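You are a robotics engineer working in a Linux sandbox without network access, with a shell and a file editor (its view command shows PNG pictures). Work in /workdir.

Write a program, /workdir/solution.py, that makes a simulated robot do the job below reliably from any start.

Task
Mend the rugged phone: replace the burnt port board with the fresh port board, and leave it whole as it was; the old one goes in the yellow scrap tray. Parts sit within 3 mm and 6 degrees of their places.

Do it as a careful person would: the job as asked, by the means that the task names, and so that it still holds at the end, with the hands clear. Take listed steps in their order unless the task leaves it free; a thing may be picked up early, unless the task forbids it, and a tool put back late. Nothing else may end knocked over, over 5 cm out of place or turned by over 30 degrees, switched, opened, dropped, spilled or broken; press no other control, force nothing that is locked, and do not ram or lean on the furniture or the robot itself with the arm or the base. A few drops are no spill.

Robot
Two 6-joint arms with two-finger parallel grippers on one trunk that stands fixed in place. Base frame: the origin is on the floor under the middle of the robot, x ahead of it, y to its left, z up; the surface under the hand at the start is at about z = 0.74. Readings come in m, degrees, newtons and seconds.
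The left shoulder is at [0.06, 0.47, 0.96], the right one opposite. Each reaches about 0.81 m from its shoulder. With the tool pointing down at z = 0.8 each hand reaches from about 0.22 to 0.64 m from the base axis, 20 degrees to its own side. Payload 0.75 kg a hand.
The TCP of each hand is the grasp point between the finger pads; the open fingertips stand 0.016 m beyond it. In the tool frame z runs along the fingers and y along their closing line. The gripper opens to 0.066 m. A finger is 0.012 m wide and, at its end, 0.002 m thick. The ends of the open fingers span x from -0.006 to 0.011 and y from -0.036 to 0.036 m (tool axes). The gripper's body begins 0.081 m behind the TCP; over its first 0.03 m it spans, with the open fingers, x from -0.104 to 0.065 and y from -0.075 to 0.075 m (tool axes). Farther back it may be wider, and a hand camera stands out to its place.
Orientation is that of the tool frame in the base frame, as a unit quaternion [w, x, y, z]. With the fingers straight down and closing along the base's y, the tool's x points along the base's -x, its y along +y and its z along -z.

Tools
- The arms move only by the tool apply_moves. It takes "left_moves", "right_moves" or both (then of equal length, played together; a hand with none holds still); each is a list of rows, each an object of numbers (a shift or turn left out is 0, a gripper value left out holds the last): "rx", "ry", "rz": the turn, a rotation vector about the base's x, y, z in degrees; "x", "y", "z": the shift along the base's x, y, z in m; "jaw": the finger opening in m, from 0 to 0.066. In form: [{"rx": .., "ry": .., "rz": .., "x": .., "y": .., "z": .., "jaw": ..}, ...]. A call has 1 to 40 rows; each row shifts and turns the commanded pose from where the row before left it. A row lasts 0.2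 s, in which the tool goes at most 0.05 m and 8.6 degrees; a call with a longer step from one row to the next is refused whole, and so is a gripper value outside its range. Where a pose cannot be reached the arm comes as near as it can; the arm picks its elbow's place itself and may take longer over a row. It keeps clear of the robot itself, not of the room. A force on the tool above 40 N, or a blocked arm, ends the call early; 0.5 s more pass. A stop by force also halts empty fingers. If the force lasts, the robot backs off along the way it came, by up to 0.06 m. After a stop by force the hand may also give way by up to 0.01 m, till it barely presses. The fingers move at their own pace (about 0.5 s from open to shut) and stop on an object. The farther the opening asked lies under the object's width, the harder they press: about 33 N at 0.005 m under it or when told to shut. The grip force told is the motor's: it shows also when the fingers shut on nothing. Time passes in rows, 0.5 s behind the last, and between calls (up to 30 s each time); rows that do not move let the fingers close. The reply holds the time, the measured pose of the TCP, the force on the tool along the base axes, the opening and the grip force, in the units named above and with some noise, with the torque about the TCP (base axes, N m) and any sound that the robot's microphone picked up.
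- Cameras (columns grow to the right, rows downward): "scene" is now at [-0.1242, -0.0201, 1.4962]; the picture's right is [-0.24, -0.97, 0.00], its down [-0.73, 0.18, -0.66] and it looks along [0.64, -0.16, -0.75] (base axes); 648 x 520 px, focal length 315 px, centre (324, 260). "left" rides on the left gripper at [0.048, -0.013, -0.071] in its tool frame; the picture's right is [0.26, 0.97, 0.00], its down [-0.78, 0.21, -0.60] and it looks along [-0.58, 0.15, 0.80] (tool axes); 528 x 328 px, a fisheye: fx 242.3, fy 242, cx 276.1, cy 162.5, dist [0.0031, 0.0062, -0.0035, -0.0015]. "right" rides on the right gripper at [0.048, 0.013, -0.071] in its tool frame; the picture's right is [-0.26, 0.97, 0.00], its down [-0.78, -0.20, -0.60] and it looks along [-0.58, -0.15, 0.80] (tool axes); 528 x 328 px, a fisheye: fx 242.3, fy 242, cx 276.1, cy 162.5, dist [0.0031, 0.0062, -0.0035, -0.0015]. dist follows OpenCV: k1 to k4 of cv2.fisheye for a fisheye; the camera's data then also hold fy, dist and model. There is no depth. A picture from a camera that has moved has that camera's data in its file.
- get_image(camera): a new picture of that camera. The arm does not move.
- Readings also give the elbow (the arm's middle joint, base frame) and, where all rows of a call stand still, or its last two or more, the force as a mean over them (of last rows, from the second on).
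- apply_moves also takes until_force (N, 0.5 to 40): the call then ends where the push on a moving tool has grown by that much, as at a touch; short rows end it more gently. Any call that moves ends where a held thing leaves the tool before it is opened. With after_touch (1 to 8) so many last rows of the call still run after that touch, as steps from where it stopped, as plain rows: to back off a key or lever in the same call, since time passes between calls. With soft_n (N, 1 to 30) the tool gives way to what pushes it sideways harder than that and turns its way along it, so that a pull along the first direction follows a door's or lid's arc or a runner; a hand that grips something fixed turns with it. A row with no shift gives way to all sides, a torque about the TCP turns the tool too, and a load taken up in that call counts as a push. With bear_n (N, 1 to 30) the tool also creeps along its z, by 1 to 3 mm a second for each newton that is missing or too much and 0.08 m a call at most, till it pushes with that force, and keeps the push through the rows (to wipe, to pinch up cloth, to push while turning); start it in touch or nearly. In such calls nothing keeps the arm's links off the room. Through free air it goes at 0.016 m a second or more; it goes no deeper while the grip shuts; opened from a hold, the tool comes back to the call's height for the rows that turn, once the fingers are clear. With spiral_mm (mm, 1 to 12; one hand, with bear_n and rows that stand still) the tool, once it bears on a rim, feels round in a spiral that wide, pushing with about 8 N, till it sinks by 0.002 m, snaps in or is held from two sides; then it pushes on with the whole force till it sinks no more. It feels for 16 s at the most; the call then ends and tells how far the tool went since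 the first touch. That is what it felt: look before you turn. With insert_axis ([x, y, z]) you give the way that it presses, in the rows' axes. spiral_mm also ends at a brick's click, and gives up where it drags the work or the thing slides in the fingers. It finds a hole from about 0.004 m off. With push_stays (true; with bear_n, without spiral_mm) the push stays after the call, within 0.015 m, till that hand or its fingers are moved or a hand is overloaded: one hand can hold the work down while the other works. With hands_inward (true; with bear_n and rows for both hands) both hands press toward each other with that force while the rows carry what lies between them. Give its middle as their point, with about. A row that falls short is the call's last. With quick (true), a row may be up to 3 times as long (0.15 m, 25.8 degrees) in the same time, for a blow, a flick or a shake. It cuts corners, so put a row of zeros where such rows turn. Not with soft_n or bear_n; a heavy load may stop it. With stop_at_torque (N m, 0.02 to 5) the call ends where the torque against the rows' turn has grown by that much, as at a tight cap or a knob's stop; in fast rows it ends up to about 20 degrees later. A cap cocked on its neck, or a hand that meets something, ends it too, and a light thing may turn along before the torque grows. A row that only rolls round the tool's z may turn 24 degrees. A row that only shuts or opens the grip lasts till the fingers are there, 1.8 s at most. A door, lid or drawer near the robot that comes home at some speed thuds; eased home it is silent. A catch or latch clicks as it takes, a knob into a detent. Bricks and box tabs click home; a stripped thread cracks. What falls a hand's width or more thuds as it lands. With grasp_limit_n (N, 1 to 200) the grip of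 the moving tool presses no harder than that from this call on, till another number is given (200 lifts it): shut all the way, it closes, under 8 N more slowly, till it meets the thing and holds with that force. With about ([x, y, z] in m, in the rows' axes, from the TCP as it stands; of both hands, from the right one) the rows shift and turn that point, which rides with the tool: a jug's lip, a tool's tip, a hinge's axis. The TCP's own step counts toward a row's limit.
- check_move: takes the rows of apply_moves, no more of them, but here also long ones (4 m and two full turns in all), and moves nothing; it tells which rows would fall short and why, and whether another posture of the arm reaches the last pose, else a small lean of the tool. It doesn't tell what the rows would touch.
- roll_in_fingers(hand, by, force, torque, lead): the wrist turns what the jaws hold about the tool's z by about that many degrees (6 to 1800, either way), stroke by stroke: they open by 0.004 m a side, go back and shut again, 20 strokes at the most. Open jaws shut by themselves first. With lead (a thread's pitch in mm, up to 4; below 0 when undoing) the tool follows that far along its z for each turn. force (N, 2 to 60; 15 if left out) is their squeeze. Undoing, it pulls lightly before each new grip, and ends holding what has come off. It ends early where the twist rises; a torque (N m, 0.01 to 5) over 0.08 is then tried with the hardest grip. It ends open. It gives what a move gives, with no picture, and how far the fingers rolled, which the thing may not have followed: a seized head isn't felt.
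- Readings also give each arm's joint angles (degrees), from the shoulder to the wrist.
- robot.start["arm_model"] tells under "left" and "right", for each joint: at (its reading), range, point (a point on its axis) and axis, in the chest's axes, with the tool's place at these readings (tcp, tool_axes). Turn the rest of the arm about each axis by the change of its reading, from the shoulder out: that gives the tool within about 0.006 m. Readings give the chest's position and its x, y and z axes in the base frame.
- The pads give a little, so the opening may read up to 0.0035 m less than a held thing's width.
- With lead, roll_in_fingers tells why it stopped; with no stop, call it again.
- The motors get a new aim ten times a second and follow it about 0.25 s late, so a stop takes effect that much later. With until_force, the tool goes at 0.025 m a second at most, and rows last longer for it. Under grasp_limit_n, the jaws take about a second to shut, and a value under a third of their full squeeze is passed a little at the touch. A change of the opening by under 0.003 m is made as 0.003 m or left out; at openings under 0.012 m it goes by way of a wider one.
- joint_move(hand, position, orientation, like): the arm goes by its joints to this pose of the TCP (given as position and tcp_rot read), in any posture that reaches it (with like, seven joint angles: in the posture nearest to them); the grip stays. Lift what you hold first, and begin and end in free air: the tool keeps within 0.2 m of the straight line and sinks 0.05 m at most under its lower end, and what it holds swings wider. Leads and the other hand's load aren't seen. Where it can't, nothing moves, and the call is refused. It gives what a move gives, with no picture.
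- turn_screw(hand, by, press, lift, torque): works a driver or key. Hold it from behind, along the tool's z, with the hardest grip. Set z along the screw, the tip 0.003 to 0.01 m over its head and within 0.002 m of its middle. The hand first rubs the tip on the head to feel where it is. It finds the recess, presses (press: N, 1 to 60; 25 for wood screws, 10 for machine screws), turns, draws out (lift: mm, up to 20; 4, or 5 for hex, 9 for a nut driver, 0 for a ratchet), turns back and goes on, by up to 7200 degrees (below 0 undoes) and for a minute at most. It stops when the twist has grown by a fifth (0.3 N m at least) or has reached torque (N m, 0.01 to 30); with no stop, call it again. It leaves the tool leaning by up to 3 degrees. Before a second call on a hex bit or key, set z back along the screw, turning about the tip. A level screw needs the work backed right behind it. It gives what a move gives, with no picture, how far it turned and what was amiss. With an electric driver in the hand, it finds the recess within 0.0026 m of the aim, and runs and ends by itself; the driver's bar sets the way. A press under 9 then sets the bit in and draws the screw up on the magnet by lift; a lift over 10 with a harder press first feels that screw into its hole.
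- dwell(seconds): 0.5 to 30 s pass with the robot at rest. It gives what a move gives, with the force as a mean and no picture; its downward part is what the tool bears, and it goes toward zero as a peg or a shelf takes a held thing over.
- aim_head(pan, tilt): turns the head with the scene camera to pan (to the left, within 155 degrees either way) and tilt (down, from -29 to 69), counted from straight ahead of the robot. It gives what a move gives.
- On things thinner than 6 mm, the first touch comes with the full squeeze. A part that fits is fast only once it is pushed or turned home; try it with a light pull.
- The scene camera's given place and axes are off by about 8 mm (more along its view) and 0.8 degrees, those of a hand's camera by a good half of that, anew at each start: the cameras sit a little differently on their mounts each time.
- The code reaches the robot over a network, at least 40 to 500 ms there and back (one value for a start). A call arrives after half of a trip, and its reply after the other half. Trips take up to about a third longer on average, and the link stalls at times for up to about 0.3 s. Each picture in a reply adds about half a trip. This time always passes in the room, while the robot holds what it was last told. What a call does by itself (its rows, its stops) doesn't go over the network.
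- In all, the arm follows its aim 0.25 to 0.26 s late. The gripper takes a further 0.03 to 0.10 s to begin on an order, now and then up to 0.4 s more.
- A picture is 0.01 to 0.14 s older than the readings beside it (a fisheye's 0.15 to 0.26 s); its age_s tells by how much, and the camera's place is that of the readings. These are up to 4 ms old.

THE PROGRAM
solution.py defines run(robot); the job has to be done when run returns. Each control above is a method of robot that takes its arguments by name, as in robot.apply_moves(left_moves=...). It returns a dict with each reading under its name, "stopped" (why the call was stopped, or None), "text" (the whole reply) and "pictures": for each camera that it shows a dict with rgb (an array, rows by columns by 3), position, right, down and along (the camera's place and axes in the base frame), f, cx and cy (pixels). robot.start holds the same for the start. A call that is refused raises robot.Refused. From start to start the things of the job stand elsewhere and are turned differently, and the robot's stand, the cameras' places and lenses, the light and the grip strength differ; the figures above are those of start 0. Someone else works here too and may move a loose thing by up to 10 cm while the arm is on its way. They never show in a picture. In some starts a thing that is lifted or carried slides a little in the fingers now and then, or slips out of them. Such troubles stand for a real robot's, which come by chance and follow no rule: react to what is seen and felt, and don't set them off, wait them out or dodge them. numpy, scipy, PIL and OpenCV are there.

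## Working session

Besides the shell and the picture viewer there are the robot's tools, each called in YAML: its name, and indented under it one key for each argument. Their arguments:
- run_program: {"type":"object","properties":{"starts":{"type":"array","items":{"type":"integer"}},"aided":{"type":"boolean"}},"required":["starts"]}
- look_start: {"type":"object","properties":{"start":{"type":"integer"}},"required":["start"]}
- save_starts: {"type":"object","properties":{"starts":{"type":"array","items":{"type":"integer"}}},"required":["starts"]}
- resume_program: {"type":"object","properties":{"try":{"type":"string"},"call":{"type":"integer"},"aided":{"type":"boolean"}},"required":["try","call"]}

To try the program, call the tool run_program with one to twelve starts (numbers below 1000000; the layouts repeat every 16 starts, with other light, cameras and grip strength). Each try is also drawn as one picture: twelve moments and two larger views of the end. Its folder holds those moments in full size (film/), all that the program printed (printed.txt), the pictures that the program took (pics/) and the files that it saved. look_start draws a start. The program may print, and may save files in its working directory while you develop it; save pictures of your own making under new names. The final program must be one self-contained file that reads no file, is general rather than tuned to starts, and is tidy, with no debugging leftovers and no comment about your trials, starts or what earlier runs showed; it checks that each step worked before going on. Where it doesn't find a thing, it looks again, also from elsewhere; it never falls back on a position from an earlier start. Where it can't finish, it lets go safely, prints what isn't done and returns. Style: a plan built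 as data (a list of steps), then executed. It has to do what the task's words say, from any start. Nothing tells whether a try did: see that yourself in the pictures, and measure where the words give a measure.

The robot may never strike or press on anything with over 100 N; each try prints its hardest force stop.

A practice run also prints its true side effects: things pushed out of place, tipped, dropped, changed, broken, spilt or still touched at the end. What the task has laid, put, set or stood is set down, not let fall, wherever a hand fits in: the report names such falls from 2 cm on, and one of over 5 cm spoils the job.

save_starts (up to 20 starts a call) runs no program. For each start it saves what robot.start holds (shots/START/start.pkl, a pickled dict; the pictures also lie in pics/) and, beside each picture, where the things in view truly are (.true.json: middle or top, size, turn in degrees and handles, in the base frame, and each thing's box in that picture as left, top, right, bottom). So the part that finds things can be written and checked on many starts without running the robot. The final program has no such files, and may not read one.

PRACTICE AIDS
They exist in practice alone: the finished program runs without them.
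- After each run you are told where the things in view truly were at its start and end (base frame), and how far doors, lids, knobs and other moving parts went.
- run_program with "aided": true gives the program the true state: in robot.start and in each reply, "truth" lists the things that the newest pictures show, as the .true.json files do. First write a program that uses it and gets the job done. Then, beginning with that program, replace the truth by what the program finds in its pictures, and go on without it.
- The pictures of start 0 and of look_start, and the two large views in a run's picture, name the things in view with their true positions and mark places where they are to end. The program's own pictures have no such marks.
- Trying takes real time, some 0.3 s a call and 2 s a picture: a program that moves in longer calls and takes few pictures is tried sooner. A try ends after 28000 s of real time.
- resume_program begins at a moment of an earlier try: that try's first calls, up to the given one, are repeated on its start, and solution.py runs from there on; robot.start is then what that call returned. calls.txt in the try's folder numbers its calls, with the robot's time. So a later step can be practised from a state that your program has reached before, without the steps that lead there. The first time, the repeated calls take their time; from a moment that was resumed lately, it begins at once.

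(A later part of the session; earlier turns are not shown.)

```bash
cd /workdir && cat src/a_geom.py src/b_model.py src/c_vision.py
```

```text
"""Replace the burnt port board of the rugged phone with the fresh one.

The right hand does the work. Its camera fits simple models of the things to each picture; the screwed-down
holder fixes the work frame, and so tells where the fingertips truly are. The plan is at the end of this file.
"""
from collections import namedtuple
from itertools import islice

import cv2
import numpy as np
from scipy.optimize import linprog
from scipy.spatial.transform import Rotation

MM = 0.001
DEG = np.pi / 180


class Trouble(Exception):
    """Something that keeps a step from being done."""


# ---------------------------------------------------------------- poses

def pose(position=(0, 0, 0), rotation=None):
    """A rigid pose as a 4 x 4 matrix."""
    out = np.eye(4)
    out[:3, 3] = position
    if rotation is not None:
        out[:3, :3] = rotation
    return out


def turn(axis, degrees):
    return Rotation.from_euler(axis, degrees, degrees=True).as_matrix()


def flat_pose(x, y, z, yaw=0.0):
    return pose((x, y, z), turn("z", yaw))


def hand_pose(position, yaw=0.0, pitch=0.0):
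    """The hand pointing down, with its camera facing along the yaw and its tips leaning ahead by the pitch."""
    return pose(position, turn("z", yaw) @ turn("y", -pitch) @ np.diag([-1.0, 1.0, -1.0]))


def inverse(t):
    return pose(-t[:3, :3].T @ t[:3, 3], t[:3, :3].T)


def apply(t, points):
    return np.asarray(points) @ t[:3, :3].T + t[:3, 3]


def nudge(step):
    """The pose of a shift and a rotation vector, six numbers in all."""
    return pose(step[:3], Rotation.from_rotvec(step[3:]).as_matrix())


def as_step(t):
    return np.r_[t[:3, 3], Rotation.from_matrix(t[:3, :3]).as_rotvec()]


def gap(target, actual):
    """Shift and rotation vector, along the outer axes, from one pose to another."""
    rotation = Rotation.from_matrix(target[:3, :3] @ actual[:3, :3].T)
    return np.r_[target[:3, 3] - actual[:3, 3], rotation.as_rotvec()]


def shifted(t, step):
    """A pose shifted along the outer axes and, with six numbers, turned about them."""
    rotation = t[:3, :3] if len(step) == 3 else nudge(step)[:3, :3] @ t[:3, :3]
    return pose(t[:3, 3] + step[:3], rotation)


def raised(t, height):
    return shifted(t, np.array([0, 0, height]))


def yaw_of(t):
    return np.degrees(np.arctan2(t[1, 0], t[0, 0]))


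def tilt_of(t):
    return np.degrees(np.arccos(min(t[2, 2], 1)))


def wrap(degrees):
    return (degrees + 180) % 360 - 180


def spread(shift_mm, turn_deg):
    """Six sizes for a pose's shift and turn; each argument is one number or three."""
    return np.r_[np.broadcast_to(shift_mm, 3) * MM, np.broadcast_to(turn_deg, 3) * DEG]


def lattice(x=None, y=None, z=None, rx=None, ry=None, rz=None):
    """All steps with some shifts (mm) and turns (degrees), each given as its reach and stride."""
    values = [np.arange(-int(axis[0] / axis[1]), int(axis[0] / axis[1]) + 1) * axis[1] if axis else [0]
              for axis in (x, y, z, rx, ry, rz)]
    return np.stack(np.meshgrid(*values), -1).reshape(-1, 6) * spread(1, 1)


def grid(half_x, half_y, cell):
    """Places on a level grid about the origin, by rows of y and columns of x."""
    return np.stack(np.meshgrid(*[np.arange(-int(half / cell), int(half / cell) + 1) * cell
                                  for half in (half_x, half_y)], [0.0]), -1)[:, :, 0]


# ---------------------------------------------------------------- what the things look like
# A shape is a list of upright blocks: x, y, width, length, corner radius, bottom, top (mm) and colour. A block's top
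# shows as an edge; with "foot" its bottom does too, with "plain" neither does, and a "hollow" block is edges alone.
# A "soft" block marks a shape that is rounded off, so that only its outline shows, and less sharply.

BENCH_Z = 0.74
COLOURS = {"bench": (120, 150, 130), "blue": (60, 80, 130), "black": (45, 47, 48), "orange": (200, 105, 45),
           "steel": (175, 180, 180), "green": (90, 160, 115), "gold": (225, 205, 120), "rest": (165, 165, 160),
           "yellow": (170, 145, 20), "floor": (125, 130, 135), "label": (175, 180, 170), "band": (45, 135, 80),
           "flex": (200, 125, 50), "brown": (45, 36, 25), "foil": (100, 103, 98), "rib": (62, 64, 66),
           "tin": (220, 222, 222), "brass": (125, 95, 30), "sheen": (80, 80, 82)}


def disc(x, y, size, bottom, top, colour):
    return (x, y, size, size, size / 2, bottom, top, colour)


def capped(x, y, width, length, radius, bottom, top, side, colour):
    return [(x, y, width, length, radius, bottom, top - 0.05, side, "plain"),
            (x, y, width, length, radius, top - 0.05, top, colour)]


def rib(x, y, width, length, height):
    return (x, y, width, length, 0, 7, 7 + height, "rib", "foot")


def brackets(y, width, length, across, along, height):
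    """Four corner brackets, 1.4 mm thick, round a pocket."""
    w, l = width / 2 + 1.4, length / 2 + 1.4
    return [block for i in (-1, 1) for j in (-1, 1) for block in (
        rib(i * (w - across / 2), y + j * (l - 0.7), across, 1.4, height),
        rib(i * (w - 0.7), y + j * (l - along / 2), 1.4, along, height))]


def walls(width, length, thickness, bottom, top):
    across, along, rest = width - thickness, length - thickness, (thickness / 2, bottom, top, "yellow", "plain")
    return [block for side in (-0.5, 0.5) for block in (
        (0, side * along, across, thickness, *rest), (side * across, 0, thickness, along, *rest))]


def board(base, metal, pads):
    return ([(0, 0, 56.3, 20.2, 1, 0, 1.15, base)] + capped(14.7, -1.8, 18.7, 11.6, 0.3, 1.15, 7.75, base, metal)
            + capped(0.15, 6.4, 7.6, 7, 0.5, 1.15, 4.1, base, metal)
            + [(x, -4.5, 4.2, 5.3, 0.2, 1.15, 1.65, pads) for x in (-22.05, -14.05)])


SHAPES = {
    "holder": [(0, 0, 116, 200, 6, 0, 10, "blue", "foot")]
    + [disc(x, y, 6.2, 10, 10.5, "steel") for x in (-51.1, 51.1) for y in (-93.6, 93.6)],
    "phone": [(0, 0, 75.8, 159.8, 7, 0, 7, "black", "foot"), (0, 19, 70.3, 114.4, 1, 7, 7.05, "floor"),
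              (0, -61.15, 75.5, 37.6, 7, 7, 18.5, "black"), (6, -61.2, 46.25, 22.15, 5.5, 18.5, 19.6, "orange")]
    + [disc(x, -61.2, 11.75, 19.6, 20.4, "steel") for x in (4, 19.05)]
    + [disc(x, -61.2, 7.65, 20.4, 20.45, "black") for x in (4, 19.05)]
    + [disc(x, y, 3.55, 18.5, 18.8, "steel") for x in (-31.1, 31.1) for y in (-48.3, -73.4)]
    + brackets(62.05, 57.2, 21.2, 10.4, 8.9, 2.85) + brackets(5.95, 49.05, 77.05, 15.5, 13.85, 2.6)
    + [rib(-12.1, y, 13.5, 1.75, 4.3) for y in (50.55, 73.55)]
    + [rib(x, y, 2.4, 12.4, 4.7) for x in (-33.25, 33.25) for y in (-31.6, 70.1)],
    "cover": [(0, 0, 76.2, 121.8, 5.5, 0, 12.9, "orange", "foot"),
              (0, -7.8, 23.6, 51.6, 3.3, 12.9, 21.6, "black", "foot")],
    "battery": capped(0, -11.9, 48.15, 76.3, 2.1, 0, 9.6, "foil", "label")
    + [(0, 22.15, 48.15, 8.2, 0.2, 9.6, 9.65, "band"), (-16, 37.2, 12.35, 26.6, 0.3, 9.85, 10.45, "flex")],
    "speaker": [(0, 0, 21.85, 19.85, 2.4, 0, 7.8, "black", "foot"), (0, 0, 16.25, 14.15, 3.4, 7.8, 8.1, "steel")],
    "upturned speaker": [(0, 0, 21.85, 19.85, 2.4, 0, 8.1, "sheen", "foot", "soft")],
    "speaker on edge": [(0, 0, 7.8, 20.85, 0, 0, 20.85, "black", "foot", "soft"),
                        (4, 0, 0.4, 15.2, 0, 2.8, 18, "steel", "foot")],
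    "burnt board": board("brown", "brown", "brass"),
    "fresh board": board("green", "tin", "gold"),
    "board rest": [(0, 0, 90, 60, 5.2, 0, 3.85, "rest"), (0, 0, 44, 10, 0.5, 3.85, 12, "rest", "plain")],
    "tray": [(0, 0, 108, 88, 8, 0, 25, "yellow", "hollow", "soft"), (0, 0, 106, 85, 8, 0, 4, "yellow", "foot")]
    + walls(106, 85, 4, 0, 23) + walls(108, 88, 5, 23, 25),
}

# The speaker is so small that it may tumble if it falls; these are the forms in which it is then found.
FORMS = {"speaker": ["speaker", "upturned speaker", "speaker on edge"]}

Part = namedtuple("Part", "seat ribs leeway")
Grasp = namedtuple("Grasp", "pose width opening")


def part(seat, ribs, leeway):
    """A part's seat in the phone, the height of the ribs round it and how far off it may lie there (mm, degrees)."""
    return Part(pose(np.array(seat) * MM), ribs * MM, spread(leeway[:3], (4, 4, leeway[3])))


def grasp(tips, yaw, pitch, width, opening):
    """The hand's pose on a shape, its width between the fingers and their opening before and after (mm, degrees)."""
    return Grasp(hand_pose(np.array(tips) * MM, yaw, pitch), width * MM, opening * MM)


PARTS = {
    "cover": part((0, 19, 7), 4.7, (1.6, 1.6, 3.2, 1.5)),
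    "battery": part((0, 17.9, 7), 2.6, (1.1, 1.1, 1.5, 1.5)),
    "speaker": part((-16.7, 62, 8.3), 3.0, (1.8, 1.2, 1.5, 4.5)),
    "burnt board": part((0, 62, 7), 2.85, (1.1, 1.1, 1.5, 2.0)),
    "fresh board": part((0, 62, 7), 2.85, (1.1, 1.1, 1.5, 2.0)),
}

GRASPS = {
    "cover": grasp((0, -7.8, 14.8), 0, 0, 50.8, 62),
    "battery": grasp((0, -12, 2.4), 90, 0, 47.1, 60),
    "speaker": grasp((0, 0, 4.4), 0, 12, 18.8, 28),
    "upturned speaker": grasp((2, 0, 4), 0, -31, 19.8, 30),
    "speaker on edge": grasp((0, 0, 12), 0, 0, 19.8, 30),
    "burnt board": grasp((13.4, -1.75, 3.6), 0, 16, 10.8, 19),
    "fresh board": grasp((13.4, -1.75, 3.6), 0, 16, 10.8, 19),
}

# The hand's frame lies between the fingertips. A finger is given by its edges and by cuts across it (mm).
TIPS = pose((4.3 * MM, 0, 15 * MM))
MOUNT = nudge(np.array([42.7, 11.0, -83.0, -25.68, -33.36, 100.83]) * spread(1, 1))
FINGER_EDGES = [((-5.8, 0.06, -2.16), (-29.55, 6.63, -66), 30), ((3.5, -0.05, 0), (-3.5, -0.13, -0.05), 8),
                ((11.71, 17.73, -36), (5.04, 2.23, -1.44), 24)]
FINGER_CUTS = [(0, -5, 5, 0, 1.6), (-55, -25.5, 15.4, 5.5, 26.3), (-62, -28, 23, 6.2, 26), (-66, -30, 24.7, 6.6, 26),
               (-71, -31.5, 24, 7, 26), (-76, -32, 20, 7.5, 26), (-92, -32, 20, 8, 26)]


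# ---------------------------------------------------------------- pictures

DARK_LEVEL = 15.0
LENS_CIRCLE = 262


class View:
    """One picture with its lens and the camera's pose."""

    def __init__(self, picture):
        self.rgb = np.ascontiguousarray(picture["rgb"])
        self.focal = np.array([picture["f"], picture.get("fy", picture["f"])])
        self.centre = np.array([picture["cx"], picture["cy"]])
        self.dist = picture.get("dist") if picture.get("model") == "fisheye" else None
        axes = np.array([picture["right"], picture["down"], picture["along"]]).T
        self.pose = pose(picture["position"], Rotation.from_matrix(axes).as_matrix())
        self.colour = self.rgb.astype(np.float32) + DARK_LEVEL
        self.clear = np.ones(self.rgb.shape[:2], np.uint8)
        if self.dist is not None:
            v, u = np.indices(self.clear.shape)
            self.clear[np.hypot(u - self.centre[0], v - self.centre[1]) > LENS_CIRCLE] = 0

    def _bend(self, angle):
        k, a2 = self.dist, angle * angle
        return 1 + a2 * (k[0] + a2 * (k[1] + a2 * (k[2] + a2 * k[3])))

    def pixels(self, points):
        """Pixels of points given in the camera's frame."""
        xy, z = points[..., :2], points[..., 2:]
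        if self.dist is None:
            return self.centre + self.focal * xy / np.maximum(z, 1e-6)
        radius = np.linalg.norm(xy, axis=-1, keepdims=True) + 1e-12
        angle = np.arctan2(radius, z)
        return self.centre + self.focal * xy / radius * angle * self._bend(angle)

    def project(self, points):
        return self.pixels(apply(inverse(self.pose), points))

    def rays(self, pixels):
        """Unit directions of pixels, in the camera's frame."""
        xy = (np.asarray(pixels, float) - self.centre) / self.focal
        radius = np.linalg.norm(xy, axis=-1, keepdims=True) + 1e-12
        angle = np.arctan(radius) if self.dist is None else radius
        for _ in range(0 if self.dist is None else 4):
            angle = radius / self._bend(angle)
        return np.concatenate([np.sin(angle) * xy / radius, np.cos(angle)], -1)

    def cover(self, solids):
        """A mask of what some convex solids cover, each given by its corners."""
        covered = np.zeros_like(self.clear)
        for corners in solids:
            cv2.fillConvexPoly(covered, cv2.convexHull(self.project(corners).round().astype(np.int32)), 1)
        return cv2.dilate(covered, np.ones((3, 3), np.uint8))

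    def hide(self, solids):
        self.clear = self.clear * (1 - self.cover(solids))

    def sees(self, pixels):
        return sample(self.clear, pixels, cv2.INTER_NEAREST) > 0


def sample(image, pixels, mode=cv2.INTER_LINEAR):
    """The image's values at an array of pixel places; zero outside of it."""
    flat = np.asarray(pixels, np.float32).reshape(-1, 2)
    padded = np.zeros(((len(flat) // 1024 + 1) * 1024, 2), np.float32)
    padded[:len(flat)] = flat
    values = cv2.remap(image, padded.reshape(-1, 1024, 2), None, mode)
    values = values.reshape(len(padded), *image.shape[2:])[:len(flat)]
    return values.reshape(np.shape(pixels)[:-1] + image.shape[2:])


# ---------------------------------------------------------------- shapes and their edges

SIDE_SHADE = 0.5
FAINT_STEP = 0.16
SEARCH_CELLS = 110
COLOUR_WEIGHT = np.eye(3) - 0.5 / 3
FIXED = spread(0, 0)
FLAT = spread((1, 1, 0), (0, 0, 1))
ASKEW = spread(4, 7)

Match = namedtuple("Match", "share count")
Marks = namedtuple("Marks", "points normals steps tangents", defaults=[None])


def outline(width, length, radius):
    """Points 2 mm apart round a rectangle with rounded corners, and the tangents there."""
    def middles(run):
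        count = max(round(run / (2 * MM)), 0)
        return (np.arange(count) + 0.5) / max(count, 1)

    points, tangents, half = [], [], np.array([width, length]) / 2
    for out in np.array([[1, 0], [0, 1], [-1, 0], [0, -1]]):
        along = np.array([-out[1], out[0]])
        run = 2 * (abs(along) @ half - radius)
        for share in middles(run):
            points.append(out * half + along * run * (share - 0.5))
            tangents.append(along)
        for a in middles(radius * np.pi / 2) * np.pi / 2:
            points.append((out + along) * (half - radius) + radius * (out * np.cos(a) + along * np.sin(a)))
            tangents.append(along * np.cos(a) - out * np.sin(a))
    return np.array(points), np.array(tangents)


class Shape:
    """A solid built of upright blocks, with points along its edges."""

    def __init__(self, name):
        self.name, self.grasp, blocks = name, GRASPS.get(name), SHAPES[name]
        solid = [block for block in blocks if "hollow" not in block]
        self.blocks = np.array([block[:7] for block in solid], float) * MM
        self.colours = np.array([COLOURS[block[7]] for block in solid], float)
        points, tangents, self.solids = [], [], []
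        for block in blocks:
            x, y, width, length, radius, bottom, top = np.array(block[:7]) * MM
            ring, along = outline(width, length, radius)
            rings = [np.c_[ring + (x, y), np.full(len(ring), z)] for z in (top, bottom)]
            self.solids.append(np.vstack(rings))
            for edge in rings[:0 if "plain" in block else 2 if "foot" in block else 1]:
< truncated lines 344-353 >
...ottom] / 2
        start = origin - np.c_[x, y, (top + bottom) / 2]
        rays = np.where(abs(rays) < 1e-9, 1e-9, rays)
        middle, reach = -start / rays[:, None], half / abs(rays)[:, None]
        enter, leave = middle - reach, (middle + reach).min(-1)
        depth, level = enter.max(-1), enter.argmax(-1) == 2
        depth[(depth > leave) | (leave < 0)] = np.inf
        i, j = np.nonzero(np.isfinite(depth))
        hit = start[j, :2] + rays[i, :2] * depth[i, j, None]
        inner = half[j, :2] - radius[j, None]
        corner = (abs(hit) > inner).all(1) & (np.linalg.norm(abs(hit) - inner, axis=1) > radius[j])
        i, j, off = i[corner], j[corner], (hit - np.sign(hit) * inner)[corner]
        a, b = (rays[i, :2] ** 2).sum(1), (off * rays[i, :2]).sum(1)
        root = b * b - a * ((off ** 2).sum(1) - radius[j] ** 2)
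        farther = depth[i, j] - (b + np.sqrt(np.maximum(root, 0))) / a
        depth[i, j] = np.where((root > 0) & (b < 0) & (farther < leave[i, j]), farther, np.inf)
        level[i, j] = False
        rows, first = np.arange(len(rays)), depth.argmin(1)
        return depth[rows, first], self.colours[first] * np.where(level[rows, first], 1, self.shade)[:, None]


class Fingers:
    """The fingers at some opening, in the hand's frame, whose origin lies between their tips."""

    blur = 1

    def __init__(self, width):
        sides, half = [np.array([1, side, 1]) * MM for side in (-1, 1)], np.array([0, width / 2 / MM, 0])
        points, tangents = [], []
        for side in sides:
            for start, end, count in FINGER_EDGES:
                points.append((np.linspace(start, end, count) + half) * side)
                tangents.append(np.tile(np.subtract(start, end) * side * side[1], (count, 1)))
        self.points, tangents = np.vstack(points), np.vstack(tangents)
        self.tangents = tangents / np.linalg.norm(tangents, axis=1, keepdims=True)
        cuts = np.array(FINGER_CUTS, float)
        cuts = np.vstack([np.linspace(cuts[0], cuts[1], 6)[:-1], cuts[1:]])
        rings = np.stack([cuts[:, [x, y, 0]] for x in (1, 2) for y in (3, 4)], 1) + half
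        self.solids = [pair * side for side in sides for pair in np.concatenate([rings[1:], rings[:-1]], 1)]


class Body:
    """A shape at a pose in the work frame. While it is held, it is known by the marks on its face."""

    def __init__(self, shape, at, name=None):
        self.shape, self.pose, self.name, self.marks = shape, at, name, None

    @property
    def upright(self):
        return self.shape.name == self.name

    def solids(self):
        return [apply(self.pose, corners) for corners in self.shape.solids]


def cast(bodies, origin, rays):
    """Distance and colour that the bodies, or the bench behind them, show along some rays."""
    depth, colour = np.full(len(rays), np.inf), np.tile(np.array(COLOURS["bench"], float), (len(rays), 1))
    for body in bodies:
        d, c = body.shape.cast(apply(inverse(body.pose), origin), rays @ body.pose[:3, :3])
        colour[d < depth] = c[d < depth]
        depth = np.minimum(depth, d)
    return depth, colour


def heights(bodies, places):
    """The height of the bodies, or of the bench, at some places."""
    origin = places.mean(0) + (0, 0, 50)
    rays = (places - origin) / np.linalg.norm(places - origin, axis=1, keepdims=True)
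    return np.maximum(origin[2] + cast(bodies, origin, rays)[0] * rays[:, 2], BENCH_Z)


def shape_marks(view, body, bodies, anywhere=False):
    """The points on a body's edges that a view should show, with the step in colour across each."""
    local = inverse(view.pose) @ body.pose
    index = np.nonzero(view.sees(view.pixels(apply(local, body.shape.points))) | anywhere)[0]
    points, tangents = body.shape.points[index], body.shape.tangents[index]
    seen = apply(local, points)
    pixels = view.pixels(seen)
    along = view.pixels(apply(local, points + tangents * 0.1 * MM)) - pixels
    normals = along[:, ::-1] * (1, -1) / (np.linalg.norm(along, axis=1, keepdims=True) + 1e-12)
    rays = view.rays(np.vstack([pixels, pixels + normals, pixels - normals]))
    depth, colour = cast(bodies, view.pose[:3, 3], rays @ view.pose[:3, :3].T)
    if isinstance(body.shape, Fingers):
        colour[2 * len(index):] = COLOURS["black"]
    tones = np.log(colour + DARK_LEVEL).reshape(3, -1, 3)
    steps = (tones[1] - tones[2]) @ COLOUR_WEIGHT
    keep = depth[:len(index)] > np.linalg.norm(seen, axis=1) - 0.3 * MM
    keep &= np.linalg.norm(steps, axis=1) > FAINT_STEP
    return Marks(points[keep], normals[keep], steps[keep], tangents[keep])


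def face_marks(view, body):
    """The sharpest edges that a picture shows within a body's outline, as points on that body; None if too few."""
    def on_body(pixels):
        local = inverse(body.pose) @ view.pose
        rays = view.rays(pixels) @ local[:3, :3].T
        return local[:3, 3] + rays * body.shape.cast(local[:3, 3], rays)[0][:, None]

    inside = view.cover(body.solids())
    inside[inside > 0] = np.isfinite(on_body(np.argwhere(inside)[:, ::-1])[:, 2])
    inside = cv2.erode(inside, np.ones((7, 7), np.uint8)) * cv2.erode(view.clear, np.ones((3, 3), np.uint8))
    tone = np.log(cv2.GaussianBlur(view.colour, (0, 0), 1.0))
    dx, dy = ((cv2.Sobel(tone.mean(2), -1, *order) * 1000).astype(np.int16) for order in ((1, 0), (0, 1)))
    v, u = np.nonzero(cv2.Canny(dx, dy, 350, 500, L2gradient=True) * inside)
    if len(v) < 40:
        return None
    pixels, normals = np.c_[u, v], np.c_[dx[v, u], dy[v, u]] / np.hypot(dx[v, u], dy[v, u])[:, None]
    steps = (sample(tone, pixels + 1.5 * normals) - sample(tone, pixels - 1.5 * normals)) @ COLOUR_WEIGHT
    sizes = np.linalg.norm(steps, axis=1)
    best = np.argsort(-sizes)[:min(400, (sizes > 0.35 * np.percentile(sizes, 90)).sum())]
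    edges = Edges(view, body, Marks(on_body(pixels[best]), normals[best], steps[best]))
    edges.find(2)
    keep = (edges.weights > 0) & (abs(edges.errors()) < 1)
    return Marks(on_body(edges.targets[keep]), edges.normals[keep], steps[best][keep])


def edges_of(view, body, bodies):
    return Edges(view, body, body.marks or shape_marks(view, body, bodies))


class Edges:
    """The marks of a body in a view."""

    def __init__(self, view, body, marks):
        self.view, self.body, self.points, self.normals = view, body, marks.points, marks.normals
        self.pixels = view.project(apply(body.pose, self.points))
        self.sizes = np.linalg.norm(marks.steps, axis=1)
        self.filters = (marks.steps / self.sizes[:, None]) @ COLOUR_WEIGHT

    def find(self, reach):
        """Seek each edge along its normal; notes its place and how strong it is there."""
        view, offsets = self.view, np.arange(-2 * reach - 4, 2 * reach + 5) / 2
        across = self.pixels[:, None] + offsets[:, None] * self.normals[:, None]
        along = self.normals[:, None, ::-1] * (1, -1)
        colours = sum(sample(view.colour, across + s * along) for s in (-1, 0, 1)) / 3 + 1e-3
        steps = (colours[:, 4:] + colours[:, 3:-1] - colours[:, 1:-3] - colours[:, :-4]) * 0.75
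        clear, offsets, colours = view.sees(across), offsets[2:-2], colours[:, 2:-2]
        steps[~(clear[:, 4:] & clear[:, :-4])] = 0
        rise = np.einsum("nkc,nc->nk", steps / np.maximum(colours, DARK_LEVEL), self.filters)
        peak = (rise[:, 1:-1] >= rise[:, 2:]) & (rise[:, 1:-1] > rise[:, :-2])
        merit = np.minimum(rise[:, 1:-1] / self.sizes[:, None], 0.8) * (1 - 0.4 * abs(offsets[1:-1]) / reach)
        rows, best = np.arange(len(rise)), np.where(peak, merit, -1).argmax(1) + 1
        strength = rise[rows, best] * peak[rows, best - 1]
        self.weights = (strength > np.maximum(0.2 * self.sizes, FAINT_STEP / 2)) * np.clip(strength / 0.5, 0, 1)
        plain = np.einsum("nkc,nc->nk", steps, self.filters / np.maximum(colours[rows, best], DARK_LEVEL))
        near = abs(np.arange(len(offsets)) - best[:, None]) <= 2
        best = np.where(near, plain, -np.inf)[:, 1:-1].argmax(1) + 1
        low, top, high = plain[rows, best - 1], plain[rows, best], plain[rows, best + 1]
        fine = np.clip((high - low) / np.maximum(2 * (2 * top - low - high), 1e-6), -1, 1) / 2
        self.targets = self.pixels + (offsets[best] + fine)[:, None] * self.normals

    def errors(self):
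        return ((self.view.project(apply(self.body.pose, self.points)) - self.targets) * self.normals).sum(1)

    def scores(self, steps, blur, by_camera=False):
        """How well the picture shows the edges after each of some steps of the body, or turns of the camera."""
        view, local, scores = self.view, inverse(self.view.pose) @ self.body.pose, []
        tone, across = np.log(cv2.GaussianBlur(view.colour, (0, 0), blur)), self.normals * blur * 1.3
        for chunk in np.array_split(steps, len(steps) // 1000 + 1):
            turns = Rotation.from_rotvec(chunk[:, 3:]).as_matrix()
            pixels = view.pixels(apply(local, self.points) @ turns if by_camera else
                                 apply(local, self.points @ turns.transpose(0, 2, 1) + chunk[:, None, :3]))
            rise = np.einsum("knc,nc->kn", sample(tone, pixels + across) - sample(tone, pixels - across), self.filters)
            clear = view.sees(pixels + 1.5 * across) & view.sees(pixels - 1.5 * across)
            scores.append((np.clip(rise / self.sizes, -0.3, 0.6) * clear).sum(1))
        return np.concatenate(scores)


def slopes(view, local, points, normals):
    """How far points move along their normals in the picture as their frame is nudged."""
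    seen = apply(local, points)
    pixels = view.pixels(seen)
    rates = np.stack([((view.pixels(seen + axis * 1e-6) - pixels) * normals).sum(1) / 1e-6
                      for axis in local[:3, :3].T], 1)
    return np.c_[rates, np.cross(points, rates)]


def fit(views, bodies, loose, reaches=(6, 4, 2, 2), priors=None):
    """Move the cameras and the bodies in loose, each within its doubt, till their edges meet the pictures'.

    Returns, for each of these bodies, the share of its edge points that agree and the number in sight.
    """
    things, fitted = list(loose), [thing for thing in loose if thing not in views]
    priors = [(priors or {}).get(thing, thing.pose) for thing in things]
    sigma = np.concatenate([np.maximum(loose[thing], 1e-7) for thing in things])
    for reach in reaches:
        edges = [edges_of(view, body, bodies) for view in views for body in fitted]
        for e in edges:
            e.find(max(reach, 2 * e.body.shape.blur))
        for width in (reach, reach / 2, max(reach / 3, 0.8), max(reach / 4, 0.6)):
            matrix = np.diag(sigma ** -2)
            vector = np.concatenate([as_step(inverse(p) @ t.pose) for p, t in zip(priors, things)]) / sigma ** 2
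            for e in edges:
                errors, local = e.errors(), inverse(e.view.pose) @ e.body.pose
                rows = np.zeros((len(errors), len(sigma)))
                for k, thing in enumerate(things):
                    if thing is e.body:
                        rows[:, 6 * k:6 * k + 6] = slopes(e.view, local, e.points, e.normals)
                    elif thing is e.view:
                        rows[:, 6 * k:6 * k + 6] = -slopes(e.view, np.eye(4), apply(local, e.points), e.normals)
                weights = e.weights / (e.body.shape.blur ** 2 + (errors / width) ** 2) ** 2
                matrix += rows.T @ (rows * weights[:, None])
                vector += rows.T @ (errors * weights)
            for thing, step in zip(things, -np.linalg.solve(matrix, vector).reshape(-1, 6)):
                thing.pose = thing.pose @ nudge(step)
    agree = {body: np.concatenate([(abs(e.errors()) < 1.2 * body.shape.blur) & (e.weights > 0)
                                   for e in edges if e.body is body]) for body in fitted}
    return {body: Match(a.sum() / max(len(a), 1), len(a)) for body, a in agree.items()}


def best_step(steps, scores):
    """The step with the highest score; of steps that are nearly as good, the shortest."""
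    lengths = ((steps / np.maximum(abs(steps).max(0), 1e-9)) ** 2).sum(1)
    return nudge(steps[(scores - 0.02 * lengths * (abs(scores).max() + 1)).argmax()])


def snap(view, bodies, marks, steps):
    """Turn the camera by that of some steps after which the edges of the bodies in marks show best."""
    scores = sum(edges_of(view, body, bodies).scores(steps, 2.0, by_camera=True) for body in marks)
    view.pose = view.pose @ best_step(steps, scores)


def scan(views, bodies, body, steps):
    """Move a body by that of some steps, in its own frame, after which its edges show best."""
    scores = sum(edges_of(view, body, bodies).scores(steps, 1.5) for view in views)
    body.pose = body.pose @ best_step(steps, scores)


def seek(view, shape, likely, turned=180):
    """The level poses, best first, at which a picture shows a shape's edges. Those near a likely one count more."""
    cell = np.clip(shape.size[:2].min() / 12, 1.4 * MM, 4 * MM)
    margin, span = int(np.linalg.norm(shape.size[:2]) / cell) + 3, 2 * SEARCH_CELLS + 1
    area = grid(*[(SEARCH_CELLS + margin + 0.5) * cell] * 2, cell) + likely[:3, 3]
    ways = np.linalg.norm(area - likely[:3, 3], axis=-1)[margin:-margin, margin:-margin]
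    tone, plans, found = np.log(cv2.GaussianBlur(view.colour, (0, 0), 0.7)), {}, []
    for height in set(shape.points[:, 2]):
        pixels = view.project(area + (0, 0, height))
        plan = np.where(view.sees(pixels)[..., None], sample(tone, pixels), np.nan)
        plans[height] = cv2.GaussianBlur(plan, (3, 3), 0)
    for yaw in range(-turned, turned, 6):
        body = Body(shape, likely @ flat_pose(0, 0, 0, yaw))
        scores = -np.float32(ways / (16 * cell) + 4 * abs(yaw) / turned)
        marks, rotation = shape_marks(view, body, [body], anywhere=True), body.pose[:2, :2].T
        edges = Edges(view, body, marks)
        places = edges.points[:, :2] @ rotation / cell + margin
        sides = marks.tangents[:, 1::-1] * (-1.3, 1.3) @ rotation
        for k in np.linspace(0, len(places) - 1, 70).astype(int):
            corners = np.rint([places[k] + sides[k], places[k] - sides[k]]).astype(int)
            one, other = (plans[edges.points[k, 2]][y:y + span, x:x + span] for x, y in corners)
            rise = cv2.transform(one - other, edges.filters[k:k + 1] / edges.sizes[k])
            scores += np.nan_to_num(np.clip(rise, -0.3, 0.5))
        for _ in range(3):
            _, score, _, (column, row) = cv2.minMaxLoc(scores)
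            cv2.circle(scores, (column, row), margin // 2, -99, -1)
            found.append((score, pose(area[row + margin, column + margin], body.pose[:3, :3])))
    best = []
    for _, at in sorted(found, key=lambda entry: -entry[0]):
        steps = [gap(at, other) for other in best]
        if len(best) < 6 and all(np.linalg.norm(step[:2]) > 15 * MM or abs(step[5]) > 45 * DEG for step in steps):
            best.append(at)
    return best
```

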